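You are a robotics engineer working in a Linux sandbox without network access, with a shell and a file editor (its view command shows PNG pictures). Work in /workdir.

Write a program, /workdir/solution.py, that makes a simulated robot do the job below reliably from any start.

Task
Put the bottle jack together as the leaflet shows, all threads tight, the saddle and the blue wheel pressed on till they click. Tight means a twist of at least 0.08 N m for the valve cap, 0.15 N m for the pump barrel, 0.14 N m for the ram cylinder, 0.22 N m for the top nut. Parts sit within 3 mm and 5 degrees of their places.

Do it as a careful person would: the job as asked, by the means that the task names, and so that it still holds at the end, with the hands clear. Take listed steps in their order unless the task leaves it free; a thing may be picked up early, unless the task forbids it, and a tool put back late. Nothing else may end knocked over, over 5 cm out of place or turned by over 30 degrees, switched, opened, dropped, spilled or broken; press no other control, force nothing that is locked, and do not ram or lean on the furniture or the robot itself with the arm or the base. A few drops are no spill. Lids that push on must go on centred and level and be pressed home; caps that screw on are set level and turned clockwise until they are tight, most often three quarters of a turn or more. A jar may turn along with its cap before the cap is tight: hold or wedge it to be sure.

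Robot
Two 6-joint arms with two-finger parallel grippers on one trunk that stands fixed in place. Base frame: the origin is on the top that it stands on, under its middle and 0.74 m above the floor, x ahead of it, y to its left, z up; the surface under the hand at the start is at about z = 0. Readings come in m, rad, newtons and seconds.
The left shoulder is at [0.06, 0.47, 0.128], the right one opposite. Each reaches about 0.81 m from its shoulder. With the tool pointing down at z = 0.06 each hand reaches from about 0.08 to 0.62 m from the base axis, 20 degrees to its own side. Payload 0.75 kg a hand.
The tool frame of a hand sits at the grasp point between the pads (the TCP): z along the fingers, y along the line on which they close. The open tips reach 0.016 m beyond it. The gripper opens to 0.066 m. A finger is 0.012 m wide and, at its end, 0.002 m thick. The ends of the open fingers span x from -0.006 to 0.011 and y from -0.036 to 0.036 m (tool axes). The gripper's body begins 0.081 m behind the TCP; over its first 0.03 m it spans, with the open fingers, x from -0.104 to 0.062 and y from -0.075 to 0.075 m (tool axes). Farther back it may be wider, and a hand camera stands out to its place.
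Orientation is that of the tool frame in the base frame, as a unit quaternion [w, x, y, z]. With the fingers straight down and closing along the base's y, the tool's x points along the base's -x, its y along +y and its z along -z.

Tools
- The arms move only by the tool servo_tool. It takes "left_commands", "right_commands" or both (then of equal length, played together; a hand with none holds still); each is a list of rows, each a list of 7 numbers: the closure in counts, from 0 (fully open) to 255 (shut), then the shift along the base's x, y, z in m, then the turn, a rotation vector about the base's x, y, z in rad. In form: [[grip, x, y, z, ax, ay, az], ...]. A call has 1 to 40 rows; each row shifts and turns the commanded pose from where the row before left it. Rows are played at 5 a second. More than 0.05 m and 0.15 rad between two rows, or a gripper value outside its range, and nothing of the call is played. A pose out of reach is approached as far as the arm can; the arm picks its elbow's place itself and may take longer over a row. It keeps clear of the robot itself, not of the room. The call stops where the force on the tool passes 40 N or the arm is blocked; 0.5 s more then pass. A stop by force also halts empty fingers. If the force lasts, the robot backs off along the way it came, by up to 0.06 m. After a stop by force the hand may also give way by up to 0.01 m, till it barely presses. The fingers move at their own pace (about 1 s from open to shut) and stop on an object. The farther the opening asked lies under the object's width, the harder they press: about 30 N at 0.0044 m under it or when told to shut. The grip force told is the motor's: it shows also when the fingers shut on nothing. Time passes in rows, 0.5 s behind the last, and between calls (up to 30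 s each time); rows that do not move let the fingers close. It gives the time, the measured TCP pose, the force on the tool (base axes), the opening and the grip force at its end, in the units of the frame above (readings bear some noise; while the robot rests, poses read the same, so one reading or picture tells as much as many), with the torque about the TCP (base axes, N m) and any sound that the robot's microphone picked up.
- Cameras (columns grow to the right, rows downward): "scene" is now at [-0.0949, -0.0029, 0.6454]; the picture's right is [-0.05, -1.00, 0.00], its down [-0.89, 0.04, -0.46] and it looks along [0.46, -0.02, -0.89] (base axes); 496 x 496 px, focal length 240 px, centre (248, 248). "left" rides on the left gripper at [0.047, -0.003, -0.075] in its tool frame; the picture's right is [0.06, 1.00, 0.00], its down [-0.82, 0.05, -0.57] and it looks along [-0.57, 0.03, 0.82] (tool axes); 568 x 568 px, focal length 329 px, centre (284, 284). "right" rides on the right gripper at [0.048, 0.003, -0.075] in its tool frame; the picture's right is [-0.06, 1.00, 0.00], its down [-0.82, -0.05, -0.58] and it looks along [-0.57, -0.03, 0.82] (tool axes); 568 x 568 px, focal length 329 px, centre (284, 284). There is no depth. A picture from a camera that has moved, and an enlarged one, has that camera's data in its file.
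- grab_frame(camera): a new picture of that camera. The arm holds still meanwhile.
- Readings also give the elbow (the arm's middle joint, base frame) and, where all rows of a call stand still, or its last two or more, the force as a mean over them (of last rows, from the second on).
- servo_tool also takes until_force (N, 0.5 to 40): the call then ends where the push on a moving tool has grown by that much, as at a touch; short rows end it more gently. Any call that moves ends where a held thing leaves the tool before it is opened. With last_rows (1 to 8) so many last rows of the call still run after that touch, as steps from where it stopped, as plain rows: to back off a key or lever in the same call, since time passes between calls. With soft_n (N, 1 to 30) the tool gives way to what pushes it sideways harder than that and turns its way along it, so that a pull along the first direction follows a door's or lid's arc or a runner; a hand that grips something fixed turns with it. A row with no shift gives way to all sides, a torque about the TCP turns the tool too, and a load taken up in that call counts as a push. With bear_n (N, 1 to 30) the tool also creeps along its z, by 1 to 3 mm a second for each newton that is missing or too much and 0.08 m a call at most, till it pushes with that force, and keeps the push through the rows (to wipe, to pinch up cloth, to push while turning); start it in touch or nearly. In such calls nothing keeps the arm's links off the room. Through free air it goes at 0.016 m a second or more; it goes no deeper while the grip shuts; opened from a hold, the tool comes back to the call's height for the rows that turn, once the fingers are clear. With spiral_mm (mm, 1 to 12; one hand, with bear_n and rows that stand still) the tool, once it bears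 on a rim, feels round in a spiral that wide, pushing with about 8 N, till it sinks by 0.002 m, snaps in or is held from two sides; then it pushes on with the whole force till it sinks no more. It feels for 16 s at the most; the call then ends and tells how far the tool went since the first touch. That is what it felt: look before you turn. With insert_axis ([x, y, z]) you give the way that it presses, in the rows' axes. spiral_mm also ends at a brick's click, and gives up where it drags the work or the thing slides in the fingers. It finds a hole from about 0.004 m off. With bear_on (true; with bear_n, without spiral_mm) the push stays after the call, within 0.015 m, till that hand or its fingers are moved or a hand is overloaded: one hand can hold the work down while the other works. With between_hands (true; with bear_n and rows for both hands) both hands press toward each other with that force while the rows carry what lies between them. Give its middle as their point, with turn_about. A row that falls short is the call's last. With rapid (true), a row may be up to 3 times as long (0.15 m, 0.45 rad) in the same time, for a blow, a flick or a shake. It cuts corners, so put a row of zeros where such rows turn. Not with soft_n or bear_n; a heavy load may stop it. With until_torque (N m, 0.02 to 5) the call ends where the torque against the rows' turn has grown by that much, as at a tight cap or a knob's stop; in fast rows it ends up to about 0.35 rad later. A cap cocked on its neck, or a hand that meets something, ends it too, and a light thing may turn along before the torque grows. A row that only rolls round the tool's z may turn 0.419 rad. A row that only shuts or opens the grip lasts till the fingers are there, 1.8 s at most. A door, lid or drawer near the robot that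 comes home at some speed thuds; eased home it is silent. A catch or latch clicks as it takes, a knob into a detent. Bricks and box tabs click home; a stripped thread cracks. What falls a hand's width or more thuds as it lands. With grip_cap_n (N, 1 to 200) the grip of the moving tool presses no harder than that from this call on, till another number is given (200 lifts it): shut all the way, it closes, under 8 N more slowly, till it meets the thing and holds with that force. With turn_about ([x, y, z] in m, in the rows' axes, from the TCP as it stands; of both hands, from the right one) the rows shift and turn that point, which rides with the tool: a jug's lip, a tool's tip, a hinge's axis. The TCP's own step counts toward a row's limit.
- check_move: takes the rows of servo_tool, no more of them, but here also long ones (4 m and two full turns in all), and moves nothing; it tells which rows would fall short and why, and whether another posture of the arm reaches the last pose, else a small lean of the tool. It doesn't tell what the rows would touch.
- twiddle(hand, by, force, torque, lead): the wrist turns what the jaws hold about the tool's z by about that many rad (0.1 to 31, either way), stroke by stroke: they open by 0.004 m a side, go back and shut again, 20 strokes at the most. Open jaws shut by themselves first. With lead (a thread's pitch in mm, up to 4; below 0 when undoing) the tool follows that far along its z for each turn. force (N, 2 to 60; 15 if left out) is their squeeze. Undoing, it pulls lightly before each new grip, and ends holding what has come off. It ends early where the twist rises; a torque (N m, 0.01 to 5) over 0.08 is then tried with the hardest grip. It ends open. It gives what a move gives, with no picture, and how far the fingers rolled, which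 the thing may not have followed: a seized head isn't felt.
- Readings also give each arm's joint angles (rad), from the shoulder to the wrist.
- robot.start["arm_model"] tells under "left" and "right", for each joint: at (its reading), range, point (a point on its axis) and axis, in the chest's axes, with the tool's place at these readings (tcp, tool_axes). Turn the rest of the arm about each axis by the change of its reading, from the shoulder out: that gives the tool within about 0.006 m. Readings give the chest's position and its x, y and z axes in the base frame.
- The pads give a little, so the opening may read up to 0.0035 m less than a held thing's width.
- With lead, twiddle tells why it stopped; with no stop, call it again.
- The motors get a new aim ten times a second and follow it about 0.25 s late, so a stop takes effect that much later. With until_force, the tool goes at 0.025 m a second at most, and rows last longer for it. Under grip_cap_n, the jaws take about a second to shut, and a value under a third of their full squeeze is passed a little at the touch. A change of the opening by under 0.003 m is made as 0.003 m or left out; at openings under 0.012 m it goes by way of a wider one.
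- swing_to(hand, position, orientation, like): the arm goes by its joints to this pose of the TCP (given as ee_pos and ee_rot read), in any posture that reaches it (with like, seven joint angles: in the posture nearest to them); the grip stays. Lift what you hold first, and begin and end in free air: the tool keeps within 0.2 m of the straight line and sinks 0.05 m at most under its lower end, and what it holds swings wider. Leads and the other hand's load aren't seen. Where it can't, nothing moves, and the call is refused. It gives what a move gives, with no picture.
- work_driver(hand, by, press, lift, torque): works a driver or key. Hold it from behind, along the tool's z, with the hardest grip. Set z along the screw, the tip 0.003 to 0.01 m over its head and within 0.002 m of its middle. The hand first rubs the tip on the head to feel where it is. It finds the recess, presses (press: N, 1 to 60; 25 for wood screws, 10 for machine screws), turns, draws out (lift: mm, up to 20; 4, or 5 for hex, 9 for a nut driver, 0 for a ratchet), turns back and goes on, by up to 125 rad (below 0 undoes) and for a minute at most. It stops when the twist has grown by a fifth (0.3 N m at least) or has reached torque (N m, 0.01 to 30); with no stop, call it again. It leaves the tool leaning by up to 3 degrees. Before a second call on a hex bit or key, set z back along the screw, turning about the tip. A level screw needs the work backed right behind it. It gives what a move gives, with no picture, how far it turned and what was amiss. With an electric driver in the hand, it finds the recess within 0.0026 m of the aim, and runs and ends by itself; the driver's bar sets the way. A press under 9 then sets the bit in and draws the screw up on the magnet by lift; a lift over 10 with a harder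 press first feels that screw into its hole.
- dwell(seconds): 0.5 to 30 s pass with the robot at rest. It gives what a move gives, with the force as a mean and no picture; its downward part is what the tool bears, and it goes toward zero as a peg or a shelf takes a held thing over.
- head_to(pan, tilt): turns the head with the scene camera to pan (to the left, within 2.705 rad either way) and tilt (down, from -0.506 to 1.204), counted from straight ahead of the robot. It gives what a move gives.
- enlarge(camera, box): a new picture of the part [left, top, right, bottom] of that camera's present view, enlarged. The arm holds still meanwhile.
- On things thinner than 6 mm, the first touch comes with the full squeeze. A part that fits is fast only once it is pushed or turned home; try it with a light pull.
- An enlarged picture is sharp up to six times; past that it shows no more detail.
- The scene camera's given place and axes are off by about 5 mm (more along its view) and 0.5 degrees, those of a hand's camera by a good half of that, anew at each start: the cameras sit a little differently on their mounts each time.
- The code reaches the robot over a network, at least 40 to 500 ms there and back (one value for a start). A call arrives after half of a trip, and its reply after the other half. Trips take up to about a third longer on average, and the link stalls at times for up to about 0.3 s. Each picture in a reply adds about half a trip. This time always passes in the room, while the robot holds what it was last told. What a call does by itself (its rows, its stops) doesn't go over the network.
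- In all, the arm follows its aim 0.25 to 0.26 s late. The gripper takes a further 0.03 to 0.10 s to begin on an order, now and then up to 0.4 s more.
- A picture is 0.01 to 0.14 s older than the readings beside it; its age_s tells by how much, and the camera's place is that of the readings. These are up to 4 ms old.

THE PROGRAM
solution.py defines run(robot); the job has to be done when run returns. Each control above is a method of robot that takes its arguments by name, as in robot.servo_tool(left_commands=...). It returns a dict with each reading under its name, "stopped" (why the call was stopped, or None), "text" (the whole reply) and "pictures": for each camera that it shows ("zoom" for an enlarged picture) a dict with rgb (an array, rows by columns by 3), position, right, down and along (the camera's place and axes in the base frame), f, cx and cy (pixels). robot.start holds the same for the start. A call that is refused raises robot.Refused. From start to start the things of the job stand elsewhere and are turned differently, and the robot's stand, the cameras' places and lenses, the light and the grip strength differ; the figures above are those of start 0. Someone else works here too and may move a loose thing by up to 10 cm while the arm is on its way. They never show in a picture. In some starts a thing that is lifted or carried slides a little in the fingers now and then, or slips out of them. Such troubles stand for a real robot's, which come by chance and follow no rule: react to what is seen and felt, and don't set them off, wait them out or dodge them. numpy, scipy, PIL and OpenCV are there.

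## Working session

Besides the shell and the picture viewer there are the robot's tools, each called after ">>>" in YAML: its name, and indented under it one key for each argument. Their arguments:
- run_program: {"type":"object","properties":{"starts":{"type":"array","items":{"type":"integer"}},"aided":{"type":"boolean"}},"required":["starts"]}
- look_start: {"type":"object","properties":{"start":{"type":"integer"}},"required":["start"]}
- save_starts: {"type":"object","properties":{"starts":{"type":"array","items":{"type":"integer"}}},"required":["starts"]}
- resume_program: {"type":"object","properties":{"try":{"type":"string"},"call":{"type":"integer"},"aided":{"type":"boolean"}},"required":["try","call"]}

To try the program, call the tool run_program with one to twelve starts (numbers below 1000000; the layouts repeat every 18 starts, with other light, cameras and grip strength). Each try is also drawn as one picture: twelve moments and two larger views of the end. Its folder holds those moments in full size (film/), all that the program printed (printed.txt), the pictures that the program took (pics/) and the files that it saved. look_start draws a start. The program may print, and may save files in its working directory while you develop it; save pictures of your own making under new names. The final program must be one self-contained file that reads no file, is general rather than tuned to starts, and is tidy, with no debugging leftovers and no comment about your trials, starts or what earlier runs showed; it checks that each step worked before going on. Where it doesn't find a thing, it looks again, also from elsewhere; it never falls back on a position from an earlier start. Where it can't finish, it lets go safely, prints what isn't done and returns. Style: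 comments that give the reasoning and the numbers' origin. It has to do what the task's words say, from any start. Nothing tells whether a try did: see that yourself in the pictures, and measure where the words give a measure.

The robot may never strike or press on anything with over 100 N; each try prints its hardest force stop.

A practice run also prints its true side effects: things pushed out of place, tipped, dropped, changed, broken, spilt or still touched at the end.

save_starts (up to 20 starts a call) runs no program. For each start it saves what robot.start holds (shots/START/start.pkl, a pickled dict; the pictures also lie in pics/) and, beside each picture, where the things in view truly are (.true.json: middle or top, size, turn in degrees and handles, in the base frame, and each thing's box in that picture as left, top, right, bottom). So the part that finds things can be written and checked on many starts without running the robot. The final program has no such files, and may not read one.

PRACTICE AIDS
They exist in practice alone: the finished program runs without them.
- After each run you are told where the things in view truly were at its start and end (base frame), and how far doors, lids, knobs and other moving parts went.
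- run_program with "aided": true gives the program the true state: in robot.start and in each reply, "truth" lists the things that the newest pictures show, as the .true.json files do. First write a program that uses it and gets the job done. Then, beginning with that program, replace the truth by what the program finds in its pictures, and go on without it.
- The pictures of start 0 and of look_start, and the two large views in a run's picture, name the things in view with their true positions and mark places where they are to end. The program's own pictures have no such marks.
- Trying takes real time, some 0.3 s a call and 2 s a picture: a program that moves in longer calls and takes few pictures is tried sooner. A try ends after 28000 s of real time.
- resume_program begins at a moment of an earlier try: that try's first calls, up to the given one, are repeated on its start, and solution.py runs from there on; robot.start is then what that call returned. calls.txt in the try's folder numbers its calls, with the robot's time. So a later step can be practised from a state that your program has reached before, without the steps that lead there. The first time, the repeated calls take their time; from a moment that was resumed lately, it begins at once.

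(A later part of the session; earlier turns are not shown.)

```bash
cd /workdir/dev; wc -l m[0-9]*.py; cat m9*.py
```

```text
   259 m1_geometry.py
   144 m2_parts.py
   135 m3_vision.py
   229 m4_find.py
   223 m5_arm.py
   130 m6_room.py
   356 m7_bench.py
   384 m8_plan.py
   731 m9_job.py
  2591 total


# ---------------------------------------------------------------- handling things

SPRINGINESS = 0.87 * MM   # how far the aim lies beyond a touch for each newton
TIPS = np.array([3, 0, 16.6]) * MM   # the middle between the fingertips, in the tool's axes


class Hands(Bench):
    """Taking things up, setting them down and sliding the base."""

    def lookout(self, arm, thing, tool):
        """Joint angles from which to look at a thing before it is taken: on the way in, unless the
        view from there is too flat or too close to tell where it lies."""
        room, poses = self.room(arm), [drawn_back(tool, 0.07)]
        for far, lean in itertools.product((0.19, 0.25), (0, 0.3, -0.3, 0.6, -0.6)):
            rot = turn(tool[:3, 1] * lean) @ swing(tool[:3, 2], -Z) @ tool[:3, :3]
            poses.append(pose(thing.centre - rot @ carry(arm.mount, [0, -0.2 * far, far]), rot))
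        for T in poses:
            camera, q = T @ arm.mount, arm.joints(T)
            seen = carry(inv(camera) @ thing.T, skin_of(thing.kind))
            if (unit(thing.centre - camera[:3, 3])[2] < -0.7 and np.mean(np.abs(seen[:, :2] / seen[:, 2:]).max(axis=1) < 0.8) > 0.9
                    and (T is poses[0] or leeway(q) > 0 and room.clearance(q, OPEN) > 0.015)):
                return q
        return arm.joints(poses[0])

    def refind(self, arm, thing, tool):
        """Correct a loose thing's pose from a picture by the hand that is to take it."""
        solids = SHAPE[thing.kind]
        self.travel(arm, self.lookout(arm, thing, tool))
        for again in (False, True):
            pic = self.go_and_look(arm, thing.centre, 0.22) if again else arm.look()
            if pic is None:
                break
            others = seen_by(pic, self.bodies(without=[thing])) + arm.in_view()
            reach = 0.025 * pic.f / np.linalg.norm(thing.centre - pic.T[:3, 3])
            score, T = settle(pic, solids, thing.T, reach, others)
            # From afar, the ends of these are hard to tell apart.
            if thing.kind in ("barrel", "lever", "ram") and abs(T[2, 2]) < 0.5:
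                other_way = settle(pic, solids, spun(solids, T, HALF), 6, others)
                log("other way", other_way[0])
                if other_way[0] > score + 0.02:
                    score, T = other_way
            log("refind", thing.kind, score, (T - thing.T)[:3, 3] * 1e3, turn_of(T @ inv(thing.T))[2] / DEG, pic=pic, kind=thing.kind, T=T, width=arm.width, mount=arm.mount)
            if score > 0.62:
                thing.T = T
                return
        self.loose.remove(thing)
        raise Trouble("the %s is not where it was" % thing.kind)

    def check_load(self, arm, pic):
        """Correct the load's pose in the fingers, and tell whether it has swivelled between
        them. It is taken to have moved only where that fits the picture clearly better."""
        thing, held = arm.load
        prior, pads, fingers = inv(arm.mount) @ held, inv(held) @ pose(PAD), arm.in_view(load=False)
        solids = SHAPE[thing.kind]

        def fitted(start, doubt, reaches):
            T = start
            for reach in reaches:
                T, share, _ = fit(pic, solids, T, doubt, fingers, reach, start, pads)
            return share, T

        first = fitted(prior, [0.7 * MM, 0.4 * MM, 0.7 * MM, 0.3 * DEG, 0.5 * DEG, 0.3 * DEG], (6, 4))
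        # The flutes on the wheel's rim would pass for its edges at a swivel.
        play, swivels = (DEG, ()) if thing.kind == "wheel" else (6 * DEG, np.r_[-40:0:8, 8:41:8] * DEG)
        starts = [prior]
        if first[0] < 0.6:
            starts += [shifted(prior, -pic.T[2, :3] * by) for by in (0.005, 0.01)]
            starts += [prior @ pads @ pose(rot=Y * swivel) @ inv(pads) for swivel in swivels]
        second = max((fitted(start, [3 * MM, 0.7 * MM, 3 * MM, DEG, play, DEG], (20, 10, 4) if start is prior else (10, 4))
                      for start in starts), key=lambda trial: trial[0])
        seen = arm.mount @ (second if second[0] > first[0] + 0.08 else first)[1]
        log("load", thing.kind, arm.width * 1e3, *[(round(s, 2), step_between(pose(PAD), arm.mount @ T @ pads) * ([1e3] * 3 + [1 / DEG] * 3)) for s, T in (first, second)], pic=pic, kind=thing.kind, held=held, seen=seen, mount=arm.mount, width=arm.width)
        arm.load = thing, seen
        station, lean, aside = arm.hold
        swivel = wrap(np.arctan2(seen[0, 2], -seen[2, 2]) - lean)
        if abs(swivel) > 5 * DEG:
            arm.hold = station, lean + swivel, aside
        return abs(swivel) > 5 * DEG

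    def check_base(self, arm, pic, earlier=None):
        """Correct the base's place. Gives its pose as seen from here, which takes in what the arm's own is still
        off by. From close up there may be too little of it to see; what was seen just before then holds."""
        others = seen_by(pic, self.bodies(without=[self.base])) + arm.in_view()
        T = prior = inv(pic.T) @ self.base.T
        if len(Outline(pic, self.base.solids, T, others).points) < 60:
            log("base out of view")
            return self.base.T
        for reach in (12, 5):
            T, share, _ = fit(pic, self.base.solids, T, [4 * MM, 4 * MM, 1.5 * MM, 0.3 * DEG, 0.3 * DEG, 2 * DEG], others, reach, prior)
        seen = pic.T @ T
        log("base", share, step_between(self.base.T, seen) * ([1e3] * 3 + [1 / DEG] * 3), pic=pic, Tc=T, mount=arm.mount, width=arm.width, n=len(self.to_fit))
        if share < 0.35:
            if earlier is None:
                raise Trouble("the base is not where it was")
            return earlier
        self.base.T = upright(seen)
        return seen

    def close_on(self, arm, tool, kind, without=()):
        """Go in to a hold, with the fingers as far open as there is room for, and close them."""
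        width, room = HOLDS[kind][0] * MM, self.room(arm, without)
        way = [arm.joints(drawn_back(tool, by)) for by in (0, 0.015)]
        arm.open_to(width + next((more for more in (0.018, 0.013) if all(
            room.clearance(q, min(OPEN, width + more), enough=MM, table=False) >= MM for q in way)), 0.008))
        if arm.off(drawn_back(tool, 0.07), TIPS) > 0.022:
            self.travel(arm, arm.joints(drawn_back(tool, 0.07)))
        arm.line_to(drawn_back(tool, 0.025))
        arm.settle_at(drawn_back(tool, 0.025), 2.5 * MM)
        arm.settle_at(tool, 0.8 * MM)
        arm.settle_at(tool, 1.5 * MM)
        log("at hold", step_between(tool, arm.T) * 1e3)
        if kind in RINGS and arm.hold[0] == FLUSH:
            self.bear(arm, -Z, 2)
        arm.grip(0)
        log("gripped", arm.width * 1e3, step_between(tool, arm.T) * 1e3)

    def pick(self, thing, move):
        """Take a thing up, unless it turns out to lie so differently that the move has to be planned anew."""
        arm, width = move.arm, HOLDS[thing.kind][0] * MM
        thing.T, arm.hold = move.start.T, move.hold
        self.park(self.other(arm))
        arm.open_to(width + 0.018)
        self.refind(arm, thing, move.take)
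        hold = inv(move.start.T) @ move.take
        site = Site({arm: self.room(arm, [thing])}, thing.kind, thing.T)
        strain, way = site.strain(arm, thing.T @ hold)
        if strain == np.inf or site.squeeze(arm, way) == np.inf or np.linalg.norm(turn_of(inv(move.start.T) @ thing.T)) > 0.5:
            return False
        self.close_on(arm, thing.T @ hold, thing.kind, [thing])
        self.loose.remove(thing)
        if abs(arm.width - width) > min(3.5 * MM, 0.7 * width):
            raise Trouble("the fingers did not close on the %s" % thing.kind)
        held = inv(arm.T) @ thing.T
        # The fingers have brought it into the middle between them.
        arm.load = thing, shifted(held, -Y * carry(held, carry(hold, PAD))[1])
        self.ease(arm)
        # The first millimetres go slowly and straight, off the washer's peg and clear of the neighbours.
        start = arm.T
        for height in (0.006, 0.013):
            arm.step_to(shifted(start, Z * height))
        # Under a load the arm trails its aim by centimetres.
        arm.settle_at(shifted(start, Z * 0.04), 6 * MM)
        return True

    def aim(self, arm, S, tool):
        """The tool's pose that puts its load at S, turned about the load's axis so as to be like tool."""
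        thing, held = arm.load
        spin = yaw_of(inv(S) @ tool @ held)
        if thing.kind == "lever":
            spin = np.round(spin / HALF) * HALF
        return S @ pose(rot=Z * spin) @ inv(held)

    def bear(self, arm, way, force, seconds=1.0, **options):
        arm.push = -way[2] * force
        return arm.play([STILL] * round(seconds * 5), bear_n=force, insert_axis=[float(v) for v in way], **options)

    def circle(self, arm, radius):
        """Go once round a small circle with a light push down. The hand trails its aim by some 1.5 mm."""
        angles = np.linspace(0, 1.25 * FULL, 16)
        marks = np.zeros((len(angles) + 2, 6))
        marks[1:-1, :2] = radius * np.c_[np.cos(angles), np.sin(angles)]
        return arm.play(np.diff(marks, axis=0), bear_n=2, insert_axis=[0, 0, -1])

    def press(self, arm, tool, force, done=lambda: False):
        """Press straight down over a pose of the tool, up to a force. Bearing down strays by a millimetre
        for each 4 N, so it goes in steps that take that out. Gives how far over that pose the hand gets."""
        wound = np.zeros(6)
        for _ in range(24):
            if done() or arm.force[2] > force:
                break
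            wound += arm.step_to(shifted(tool, Z * ((arm.T - tool)[2, 3] - 0.003)))
            log("press", (arm.T - tool)[:3, 3] * 1e3, arm.force)
        arm.play([STILL] * 4)
        height = (arm.T - tool)[2, 3]
        arm.shift_aim(-wound)
        return height

    def ease(self, arm):
        """Take the downward push off, so that the hand doesn't lurch when it opens. What the
        reading has beyond the push that was asked for is the joints' friction."""
        push, arm.push = min(arm.force[2], arm.push + 1), 0
        if push > 2:
            arm.play([np.r_[Z * push * SPRINGINESS, 0, 0, 0]])

    def let_go(self, arm):
        self.ease(arm)
        if arm.closure == 255:
            arm.grip(opening(arm.width))
        arm.load = None
        log("let go", arm.T[:3, 3] * 1e3, arm.force)
        self.draw_back(arm)

    def draw_back(self, arm):
        # The first millimetres go in steps, as the hand strays sideways when it sets off.
        start, room = arm.T, self.room(arm)
        for by in (0.005, 0.012):
            arm.step_to(drawn_back(start, by))
        ends = [q for q in (arm.joints(drawn_back(start, by)) for by in (0.045, 0.065, 0.085)) if leeway(q) > -0.05]
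        if ends:
            arm.line_to(tool_at(arm.shoulder, next((q for q in ends if room.clearance(q, arm.width) > 0.012), ends[-1])))

    def put(self, arm, S, tool):
        """Set the load down on the table."""
        thing, _ = arm.load
        self.travel(arm, arm.joints(shifted(self.aim(arm, S, tool), Z * 0.04)))
        self.check_load(arm, arm.look())
        tool = self.aim(arm, S, tool)
        arm.line_to(shifted(tool, Z * 0.012), speed=0.012)
        arm.settle_at(shifted(tool, Z * 0.003), 1.5 * MM)
        reply = self.bear(arm, -Z, 2, 1.4)
        log("put", state(arm, tool, Z, reply))
        thing.T = shifted(S, ((arm.T @ arm.load[1])[:3, 3] - S[:3, 3]) * [1, 1, 0])
        self.loose.append(thing)
        self.let_go(arm)

    def set_down(self, arm):
        """Set the load down wherever that is easiest. A ring goes back on its rack if it can; on the
        table the fingertips stand out beyond it, and it falls that little."""
        (thing, _), rooms = arm.load, {arm: self.room(arm)}
        racked = [Site(rooms, thing.kind, thing.T)] if thing.kind in RINGS and thing.T[2, 3] > 0.01 else []
        lift = (FLUSH - arm.hold[0] + 6 * abs(np.sin(arm.hold[1]))) * MM if thing.kind in RINGS else 0
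        for sites, fall in ((racked, 0), (stages(rooms, thing.kind, [arm.T[:3, 3]], lift), lift)):
            cost, tool, site = min(((*site.best(arm, arm.hold), site) for site in sites),
                                   key=lambda offer: offer[0], default=(np.inf, None, None))
            if cost < np.inf:
                self.put(arm, site.T, tool)
                thing.T = shifted(thing.T, -Z * fall)
                return
        raise Trouble("there is no place to set the %s down" % thing.kind)

    def set_aside(self, thing, places):
        """Take one step toward getting a thing clear of the base at these places."""
        thing = blocker(self, thing, None) or thing
        move = move_aside(self, thing, places)
        log("aside", thing.kind, move.cost, move.arm.side, move.goal.T[:3, 3] * 1e3)
        if self.pick(thing, move):
            self.put(move.arm, move.goal.T, move.leave)

    def slide_base(self, slide):
        """Pull the base along by its post. The aim is always a centimetre ahead, so it runs on till the base follows."""
        arm = slide.arm
        self.park(self.other(arm))
        arm.open_to(0.05)
        self.travel(arm, arm.joints(drawn_back(self.base.T @ slide.hold, 0.07)))
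        start = upright(self.check_base(arm, arm.look()))
        self.close_on(arm, start @ slide.hold, "base")
        if abs(arm.width - HOLDS["base"][0] * MM) > 6 * MM and abs(arm.width - 0.023) > 3.5 * MM:
            raise Trouble("the fingers did not close on the base's post")
        hold, scale = inv(start) @ arm.T, np.array([1, 1, 0, 0, 0, 0.1])
        whole = row_between(start, slide.goal) * scale
        length, wound = np.linalg.norm(whole), np.zeros(6)
        # Pulling up by some 9 N takes that much off the table's friction.
        arm.play([np.r_[Z * 0.008, 0, 0, 0]])
        for _ in range(2):
            for _ in range(10 + int(length / 0.003)):
                self.base.T = upright(arm.T @ inv(hold))
                done = row_between(start, self.base.T) * scale @ whole / length
                if done > length - 0.002:
                    break
                wound += arm.step_to(between(start, slide.goal, min(1, (max(done, 0) + 0.01) / length)) @ hold)
                log("drag", done * 1e3, step_between(slide.goal, arm.T @ inv(hold)) * ([1e3] * 3 + [1 / DEG] * 3), arm.force, arm.width * 1e3)
            # The post twists in the fingers by some degrees, which has to be made up for.
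            pic = arm.look()
            share, seen, _ = self.base_in(pic, arm)
            log("dragged", share, step_between(slide.goal, pic.T @ seen) * ([1e3] * 3 + [1 / DEG] * 3))
            if share > 0.45:
                self.base.T = upright(pic.T @ seen)
                hold = inv(self.base.T) @ arm.T
        arm.shift_aim(-wound)
        arm.play([np.r_[-Z * 0.008, 0, 0, 0]])
< truncated lines 284-473 >
...      width = min(OPEN, (size + (18 if kind == "nut" else 12)) * MM)
        thread = FULL * seat.short / (pitch * MM)

        def rolled(T, angle, down=0.0):
            return T @ pose(PAD + Z * down, Z * angle) @ pose(-PAD)

        # Each stroke starts with the pads squarely on the part's axis.
        square = self.base.T @ seat.T @ hold_on(station, 0, 0, 0)
        square = rolled(square, yaw_of(inv(square) @ tool))
        low, high = self.free_roll(arm, square, width)
        low, high = min(low, -stroke(kind) / 2), max(high, stroke(kind) / 2)
        low = max(low, min(-HALF / 2, high - HALF) - 0.6 * (kind == "nut"))
        flats = FULL / 6 if kind == "nut" else 0.01   # the fingers must come back onto the nut's flats
        log("strokes", low, high)
        self.ease(arm)
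        arm.load, turned, stops, firm = None, 0, 0, 0
        for _ in range(int(2.5 * thread / min(high - low, HALF)) + 8):
            back = low + (turned - low) % flats
            start = rolled(square, back, min(0, turned / thread - 1) * seat.short)
            arm.grip(width)
            arm.follow([np.r_[arm.q[:5], arm.joints(start)[5]]], speed=0.08, rapid=True)
            arm.settle_at(start, 1.2 * MM, PAD, tries=4)
            arm.grip(0)
            if abs(arm.width - size * MM) > (8 if kind == "nut" else 3.5) * MM:
                raise Trouble("the fingers did not close on the %s" % kind)
            # A stop takes a quarter of a second, so the end of the thread is neared slowly.
            by, brisk = min(high - back, HALF), 0.9 * thread - turned
            by, speed = (min(by, brisk), 0.035) if brisk > 0.3 and not stops else (by, 0.01)
            before, roll, twist = arm.T, arm.q[5], arm.twist
            reply = arm.follow([arm.joints(rolled(before, angle, angle / thread * seat.short + MM))
                                for angle in np.linspace(0, by, 12)[1:]], speed, until_torque=1.5 * torque)
            gain = arm.q[5] - roll
            turned += gain
            if gain > 0.3:
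                square = shifted(square, self.off_axis(before, arm.T, square))
            log("stroke", turned, "twist", twist, arm.twist, "off", step_between(start, before)[:3] * 1e3, (carry(arm.T, PAD) - carry(before, PAD)) * 1e3, "sq", (carry(square, PAD) - carry(self.base.T, seat.T[:3, 3]))[:2] * 1e3, arm.force, arm.width * 1e3, (reply["stopped"] or "")[:20], reply["text"].count("heard"))
            # One stop might be a rub. The thread is at its end when a fresh grip gets no farther than
            # the pads and joints give; thrice, if it should be longer than it has been so far.
            stops = stops + 1 if reply["stopped"] else 0
            firm = firm + 1 if stops and gain < 0.45 else 0
            if stops >= 2 and firm >= (1 if turned > 0.75 * thread else 3):
                return arm.grip(width)
            if turned > 2 * thread:
                break
        raise Trouble("the %s does not get tight" % kind)

    @staticmethod
    def off_axis(before, after, square):
        """By how much to shift the hand for its next stroke. The last one went round the part's true axis, which
        moves if the base does, and ended with that axis between the pads. Along them, it may lie on their middle 2.5 mm."""
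        R, (a, b, aimed) = (after @ inv(before))[:2, :2], (carry(T, PAD)[:2] for T in (before, after, square))
        along = before[:2, 0] @ (np.linalg.solve(np.eye(2) - R, b - R @ a) - aimed)
        shifts = 0.7 * (along - np.clip(along, -1.5 * MM, MM)), 0.8 * after[:2, 1] @ (b - aimed)
        return np.r_[np.c_[before[:2, 0], after[:2, 1]] @ np.clip(shifts, -2 * MM, 2 * MM), 0]

    def reach_over(self, seat, station, width, leans=(0,)):
        """Bring an empty hand over a part that is on its seat. Gives the arm, and its tool's pose for that place on the part."""
        site = seat_site(rooms_of(self, self.bodies()), Seat(seat.kind, seat.T[:3, 3] / MM, 20), self.base)
        site.width = width
        cost, tool, arm = min(((*site.best(arm, (station, lean * DEG, 0)), arm) for arm in self.arms.values() for lean in leans),
                              key=lambda offer: offer[0] + 0.3 * np.linalg.norm(offer[2].T[:3, 3] - site.T[:3, 3]))
        if cost == np.inf:
            raise Trouble("no hand can get at the %s" % seat.kind)
        log("reach over", seat.kind, cost, arm.side, (inv(self.base.T) @ tool)[:2, 0])
        hold = inv(self.base.T) @ tool
        self.park(self.other(arm))
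        self.travel(arm, arm.joints(drawn_back(tool, 0.045)))
        arm.grip(opening(width))
        return arm, self.check_base(arm, arm.look()) @ hold

    def centre_seal(self, arm, tool, off):
        """Close the fingers round a seal that lies off its spigot by that much, as nearly along that as there is room
        for. tool has its tips on the seal's seat. On the tank, they reach under that for a side that hangs down."""
        room, tips = self.room(arm), carry(tool, TIPS)
        low, aside = Z * (0.002 if tips[2] < 0.05 else -0.006), 0.5 * off
        tools = [pose(tips + low, Z * roll) @ pose(-tips) @ tool for roll in np.arange(-90, 91, 15) * DEG]
        ways = [(T, arm.joints(shifted(T, aside))) for T in tools if np.linalg.norm(off) > 2.2 * MM]
        tool = max((T for T, q in ways if leeway(q) > 0 and room.clearance(q, OPEN, enough=MM) > 0.5 * MM),
                   key=lambda T: abs(T[:3, 1] @ off), default=shifted(tool, low))
        arm.follow([np.r_[arm.q[:5], arm.joints(tool)[5]]])
        for height in (0.018, 0):
            arm.settle_at(shifted(tool, aside + Z * height), 1.5 * MM)
        arm.settle_at(tool, 0.8 * MM)
        arm.grip(0.053)
        log("centred", off * 1e3, tool[:2, 1], (arm.T - tool)[:3, 3] * 1e3, arm.width * 1e3, arm.force)
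        arm.grip(0.062)
        arm.step_to(shifted(tool, Z * 0.022 - low))
        return shifted(tool, -low)

    def tamp_seal(self, arm, tool, shift):
        """Press the seal down with both tips on its wall, that many mm to one side of its
        middle if there is room. Gives how high over its seat they end, and leaves them over it."""
        room, width = self.room(arm), 2 * WALL * MM - MM
        for shift in shift * np.array([1, 0.8, 0.6, 0]):
            at, width = nudged(tool, [shift * MM, 0, 0, 0, 0, 0]), (2 * np.sqrt(WALL ** 2 - shift ** 2) - 1) * MM
            if room.clearance(arm.joints(shifted(at, Z * 0.004)), width, enough=MM, tips=False) > 0:
                break
        arm.grip(width)
        arm.settle_at(shifted(at, Z * 0.019), 0.6 * MM)
        height = self.press(arm, at, 24)
        log("pressed", shift, height * 1e3)
        for by in (0.01, 0.022):
            arm.step_to(shifted(at, Z * by))
        return height

    def press_seal(self, arm, seat):
        """Centre the seal on its spigot and press it down, till it is seen there and the tips end its thickness of 4 mm
        over its seat. One that has jammed askew is rocked free. Gives how it lies, or None if it is not home."""
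        lie, height = self.look_at(seat, arm, 0.44), 0
        for _ in range(4):
            if lie is None:
                break
            arm, tool = self.reach_over(seat, 10, 0.056)
            tool = shifted(tool, carry(self.base.T, seat.T[:3, 3]) - carry(tool, TIPS))
            tool = self.centre_seal(arm, tool, self.base.T[:3, :2] @ lie[:2, 3])
            for shift in (17, -17, 0) if height > 6.5 * MM else (0,):
                height = self.tamp_seal(arm, tool, shift)
            self.draw_back(arm)
            lie = self.look_at(seat, arm, 0.4)
            if lie is not None and 2.5 * MM < height < 6.5 * MM and np.linalg.norm(lie[:2, 3]) < 2.2 * MM:
                return lie
        return None

    def click(self, arm, seat):
        """Press the part on till it clicks, which takes up to 25 N: in the fingers, and where they slide on it, with their tips."""
        for force in (12, 19) if arm and arm.load else ():
            if arm.clicks == self.clicks:
                reply = self.bear(arm, -Z, force, 2.4)
                log("press", force, state2(arm, arm.T, Z, reply))
        if arm and arm.clicks > self.clicks:
            return arm
        if arm:
            self.let_go(arm)
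        top = 2 * middle(SHAPE[seat.kind])[2]
        arm, tool = self.reach_over(seat, top / MM + 7, 0.006, (0, 15, -15, 30, -30))
        tool = shifted(tool, carry(self.base.T @ seat.T, Z * top) - carry(tool, TIPS))
        arm.grip(0.006)
        arm.settle_at(shifted(tool, Z * (seat.short + 0.004)))
        clicks = arm.clicks
        self.press(arm, tool, 28, lambda: arm.clicks > clicks)
        return arm

    def how_it_lies(self, arm, seat, pic):
        """How well a picture shows the part at its seat, and its pose in the seat's axes. A seal
        may also lie level on top of its spigot, be jammed on it, or hang down on one side."""
        base = inv(pic.T) @ self.check_base(arm, pic)
        others, home, trials = [(self.base.solids, base)] + arm.in_view(), base @ seat.T, []
        amiss = [pose(Z * 0.01)] + [pose(rot=Z * side) @ pose((off * MM, 0, 3.5 * MM), Y * tilt * DEG)
                                    for off, tilt in ((2, 8), (5.5, 14)) for side in np.arange(0, FULL, FULL / 6)]
        for start, play in [(np.eye(4), 0.6)] + [(T, 1.5) for T in amiss if seat.kind == "seal"]:
            T = prior = home @ start
            for reach in (8, 4):
                T, share, _ = fit(pic, SHAPE[seat.kind], T, [play * MM, play * MM, 2.5 * MM, 2 * play * DEG, 2 * play * DEG, 20 * DEG],
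                                  others, reach, prior)
            trials.append((share, inv(home) @ T))
        best = max(trials, key=lambda trial: trial[0])
        log("seated", seat.kind, trials[0][0], best[0], best[1][:3, 3] * 1e3, np.arccos(min(1, best[1][2, 2])) / DEG, pic=pic, Tc=home @ best[1], base=base, kind=seat.kind, n=len(self.to_fit), mount=arm.mount, width=arm.width)
        return max(trials, key=lambda trial: trial[0])

    def look_at(self, seat, arm, enough):
        """The part's pose in its seat's axes, or None if no view shows that share of its outline there. The
        hand that has just left it looks first; where that leaves doubt, the nearer hand looks from two sides."""
        place, views = carry(self.base.T @ seat.T, middle(SHAPE[seat.kind])), []
        for along in [None] * bool(arm) + [unit(self.base.T[:3, :3] @ [0, side, -1.5]) for side in (1, -1)]:
            if along is not None:
                arm = self.nearer_arm(place)
            pic = arm.look() if along is None else self.go_and_look(arm, place, 0.16, along)
            with contextlib.suppress(Trouble):
                views += [self.how_it_lies(arm, seat, pic)] if pic else []
            if views and views[-1][0] > 0.45:
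                break
        if not views:
            raise Trouble("the base is not where it was")
        share, lie = max(views, key=lambda view: view[0])
        return lie if share > enough else None

    def fit_part(self, seat):
        arm = None
        if not self.placed:
            arm, tool = self.insert(seat)
            self.placed = True
        if seat.kind in SCREWED:
            if arm is None:
                arm, tool = self.reach_over(seat, HOLDS[seat.kind][1][0], HOLDS[seat.kind][0] * MM)
            self.screw(arm, seat, tool)
        elif seat.kind in CLICKED:
            arm = self.click(arm, seat)
        elif seat.kind == "tank" and arm:
            self.bear(arm, -Z, 12, 2)   # firmly onto its seal
        elif seat.kind == "lever" and arm:
            self.push_lever_home(arm, seat, tool)
        if arm:
            self.let_go(arm)
        # What has just been felt to go in needs less of a proof than what is found there after a trouble.
        if (self.press_seal(arm, seat) if seat.kind == "seal" else self.look_at(seat, arm, 0.3)) is None:
            self.placed = False
            raise Trouble("the %s is not on its seat" % seat.kind)
        self.base.fitted = self.base.fitted + seat.solids
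        self.to_fit.pop(0)
        self.placed = False

    def recover(self, seat, regrip):
        """After a trouble: get clear, and find out where everything is."""
        for arm in self.arms.values():
            if not self.parked(arm):
                self.last_seen = arm.T[:3, 3]
                self.placed &= not arm.load
                self.withdraw(arm, seat)
        self.refresh()
        for arm in self.arms.values():
            if heavy(arm) or arm.load and regrip:
                self.set_down(arm)
        self.measure_base()
        if self.placed or seat.kind in self.missing():
            self.placed = self.look_at(seat, None, 0.3 if self.placed else 0.42) is not None
        self.search(any_rest=True)

    def work(self):
        """Go through the steps. A step that goes wrong is tried again from what is then seen."""
        failures, settled = 0, False
        while self.to_fit:
            seat = self.to_fit[0]
            try:
                if failures:
                    self.recover(seat, regrip=failures % 2 == 0)
                if not settled and not any(arm.load for arm in self.arms.values()):
                    self.place_base()
                    settled = True
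                    save(self, "placed")  # DEV
                self.fit_part(seat)
                failures = 0
                save(self, str(len(STEPS) - len(self.to_fit) - 1))  # DEV
            except Trouble as trouble:
                print("Trouble with the %s: %s." % (seat.kind, trouble))
                log("TROUBLE", trouble)
                failures, settled = failures + 1, False
                save(self, "trouble%d" % Spy.calls)  # DEV
                if failures > 5 or max(arm.clock for arm in self.arms.values()) > PATIENCE:
                    raise

    def leave(self):
        """End with empty hands that are clear of everything. A load for which
        there is no good place is lowered till it touches, and let go there."""
        for arm in self.arms.values():
            with contextlib.suppress(Trouble):
                if self.to_fit and not self.parked(arm):
                    self.withdraw(arm, self.to_fit[0])
                if arm.load:
                    self.set_down(arm)
            with contextlib.suppress(Trouble):
                if arm.load:
                    self.park(arm)
                    for _ in range(4):
                        self.bear(arm, -Z, 3, 6)
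                    self.let_go(arm)
                self.park(arm)


def run(robot):
    robot = Spy(robot)  # DEV
    job = Job(robot)
    try:
        job = begin(job)  # DEV
        job.survey() if job.base.T is None else None  # DEV
        job.work()
        print("The jack is put together.")
    except (Trouble, robot.Refused) as trouble:
        print("Stopped, as %s. Not fitted: %s." % (trouble, ", ".join(seat.kind for seat in job.to_fit)))
    if job.base.T is not None:
        job.leave()
```

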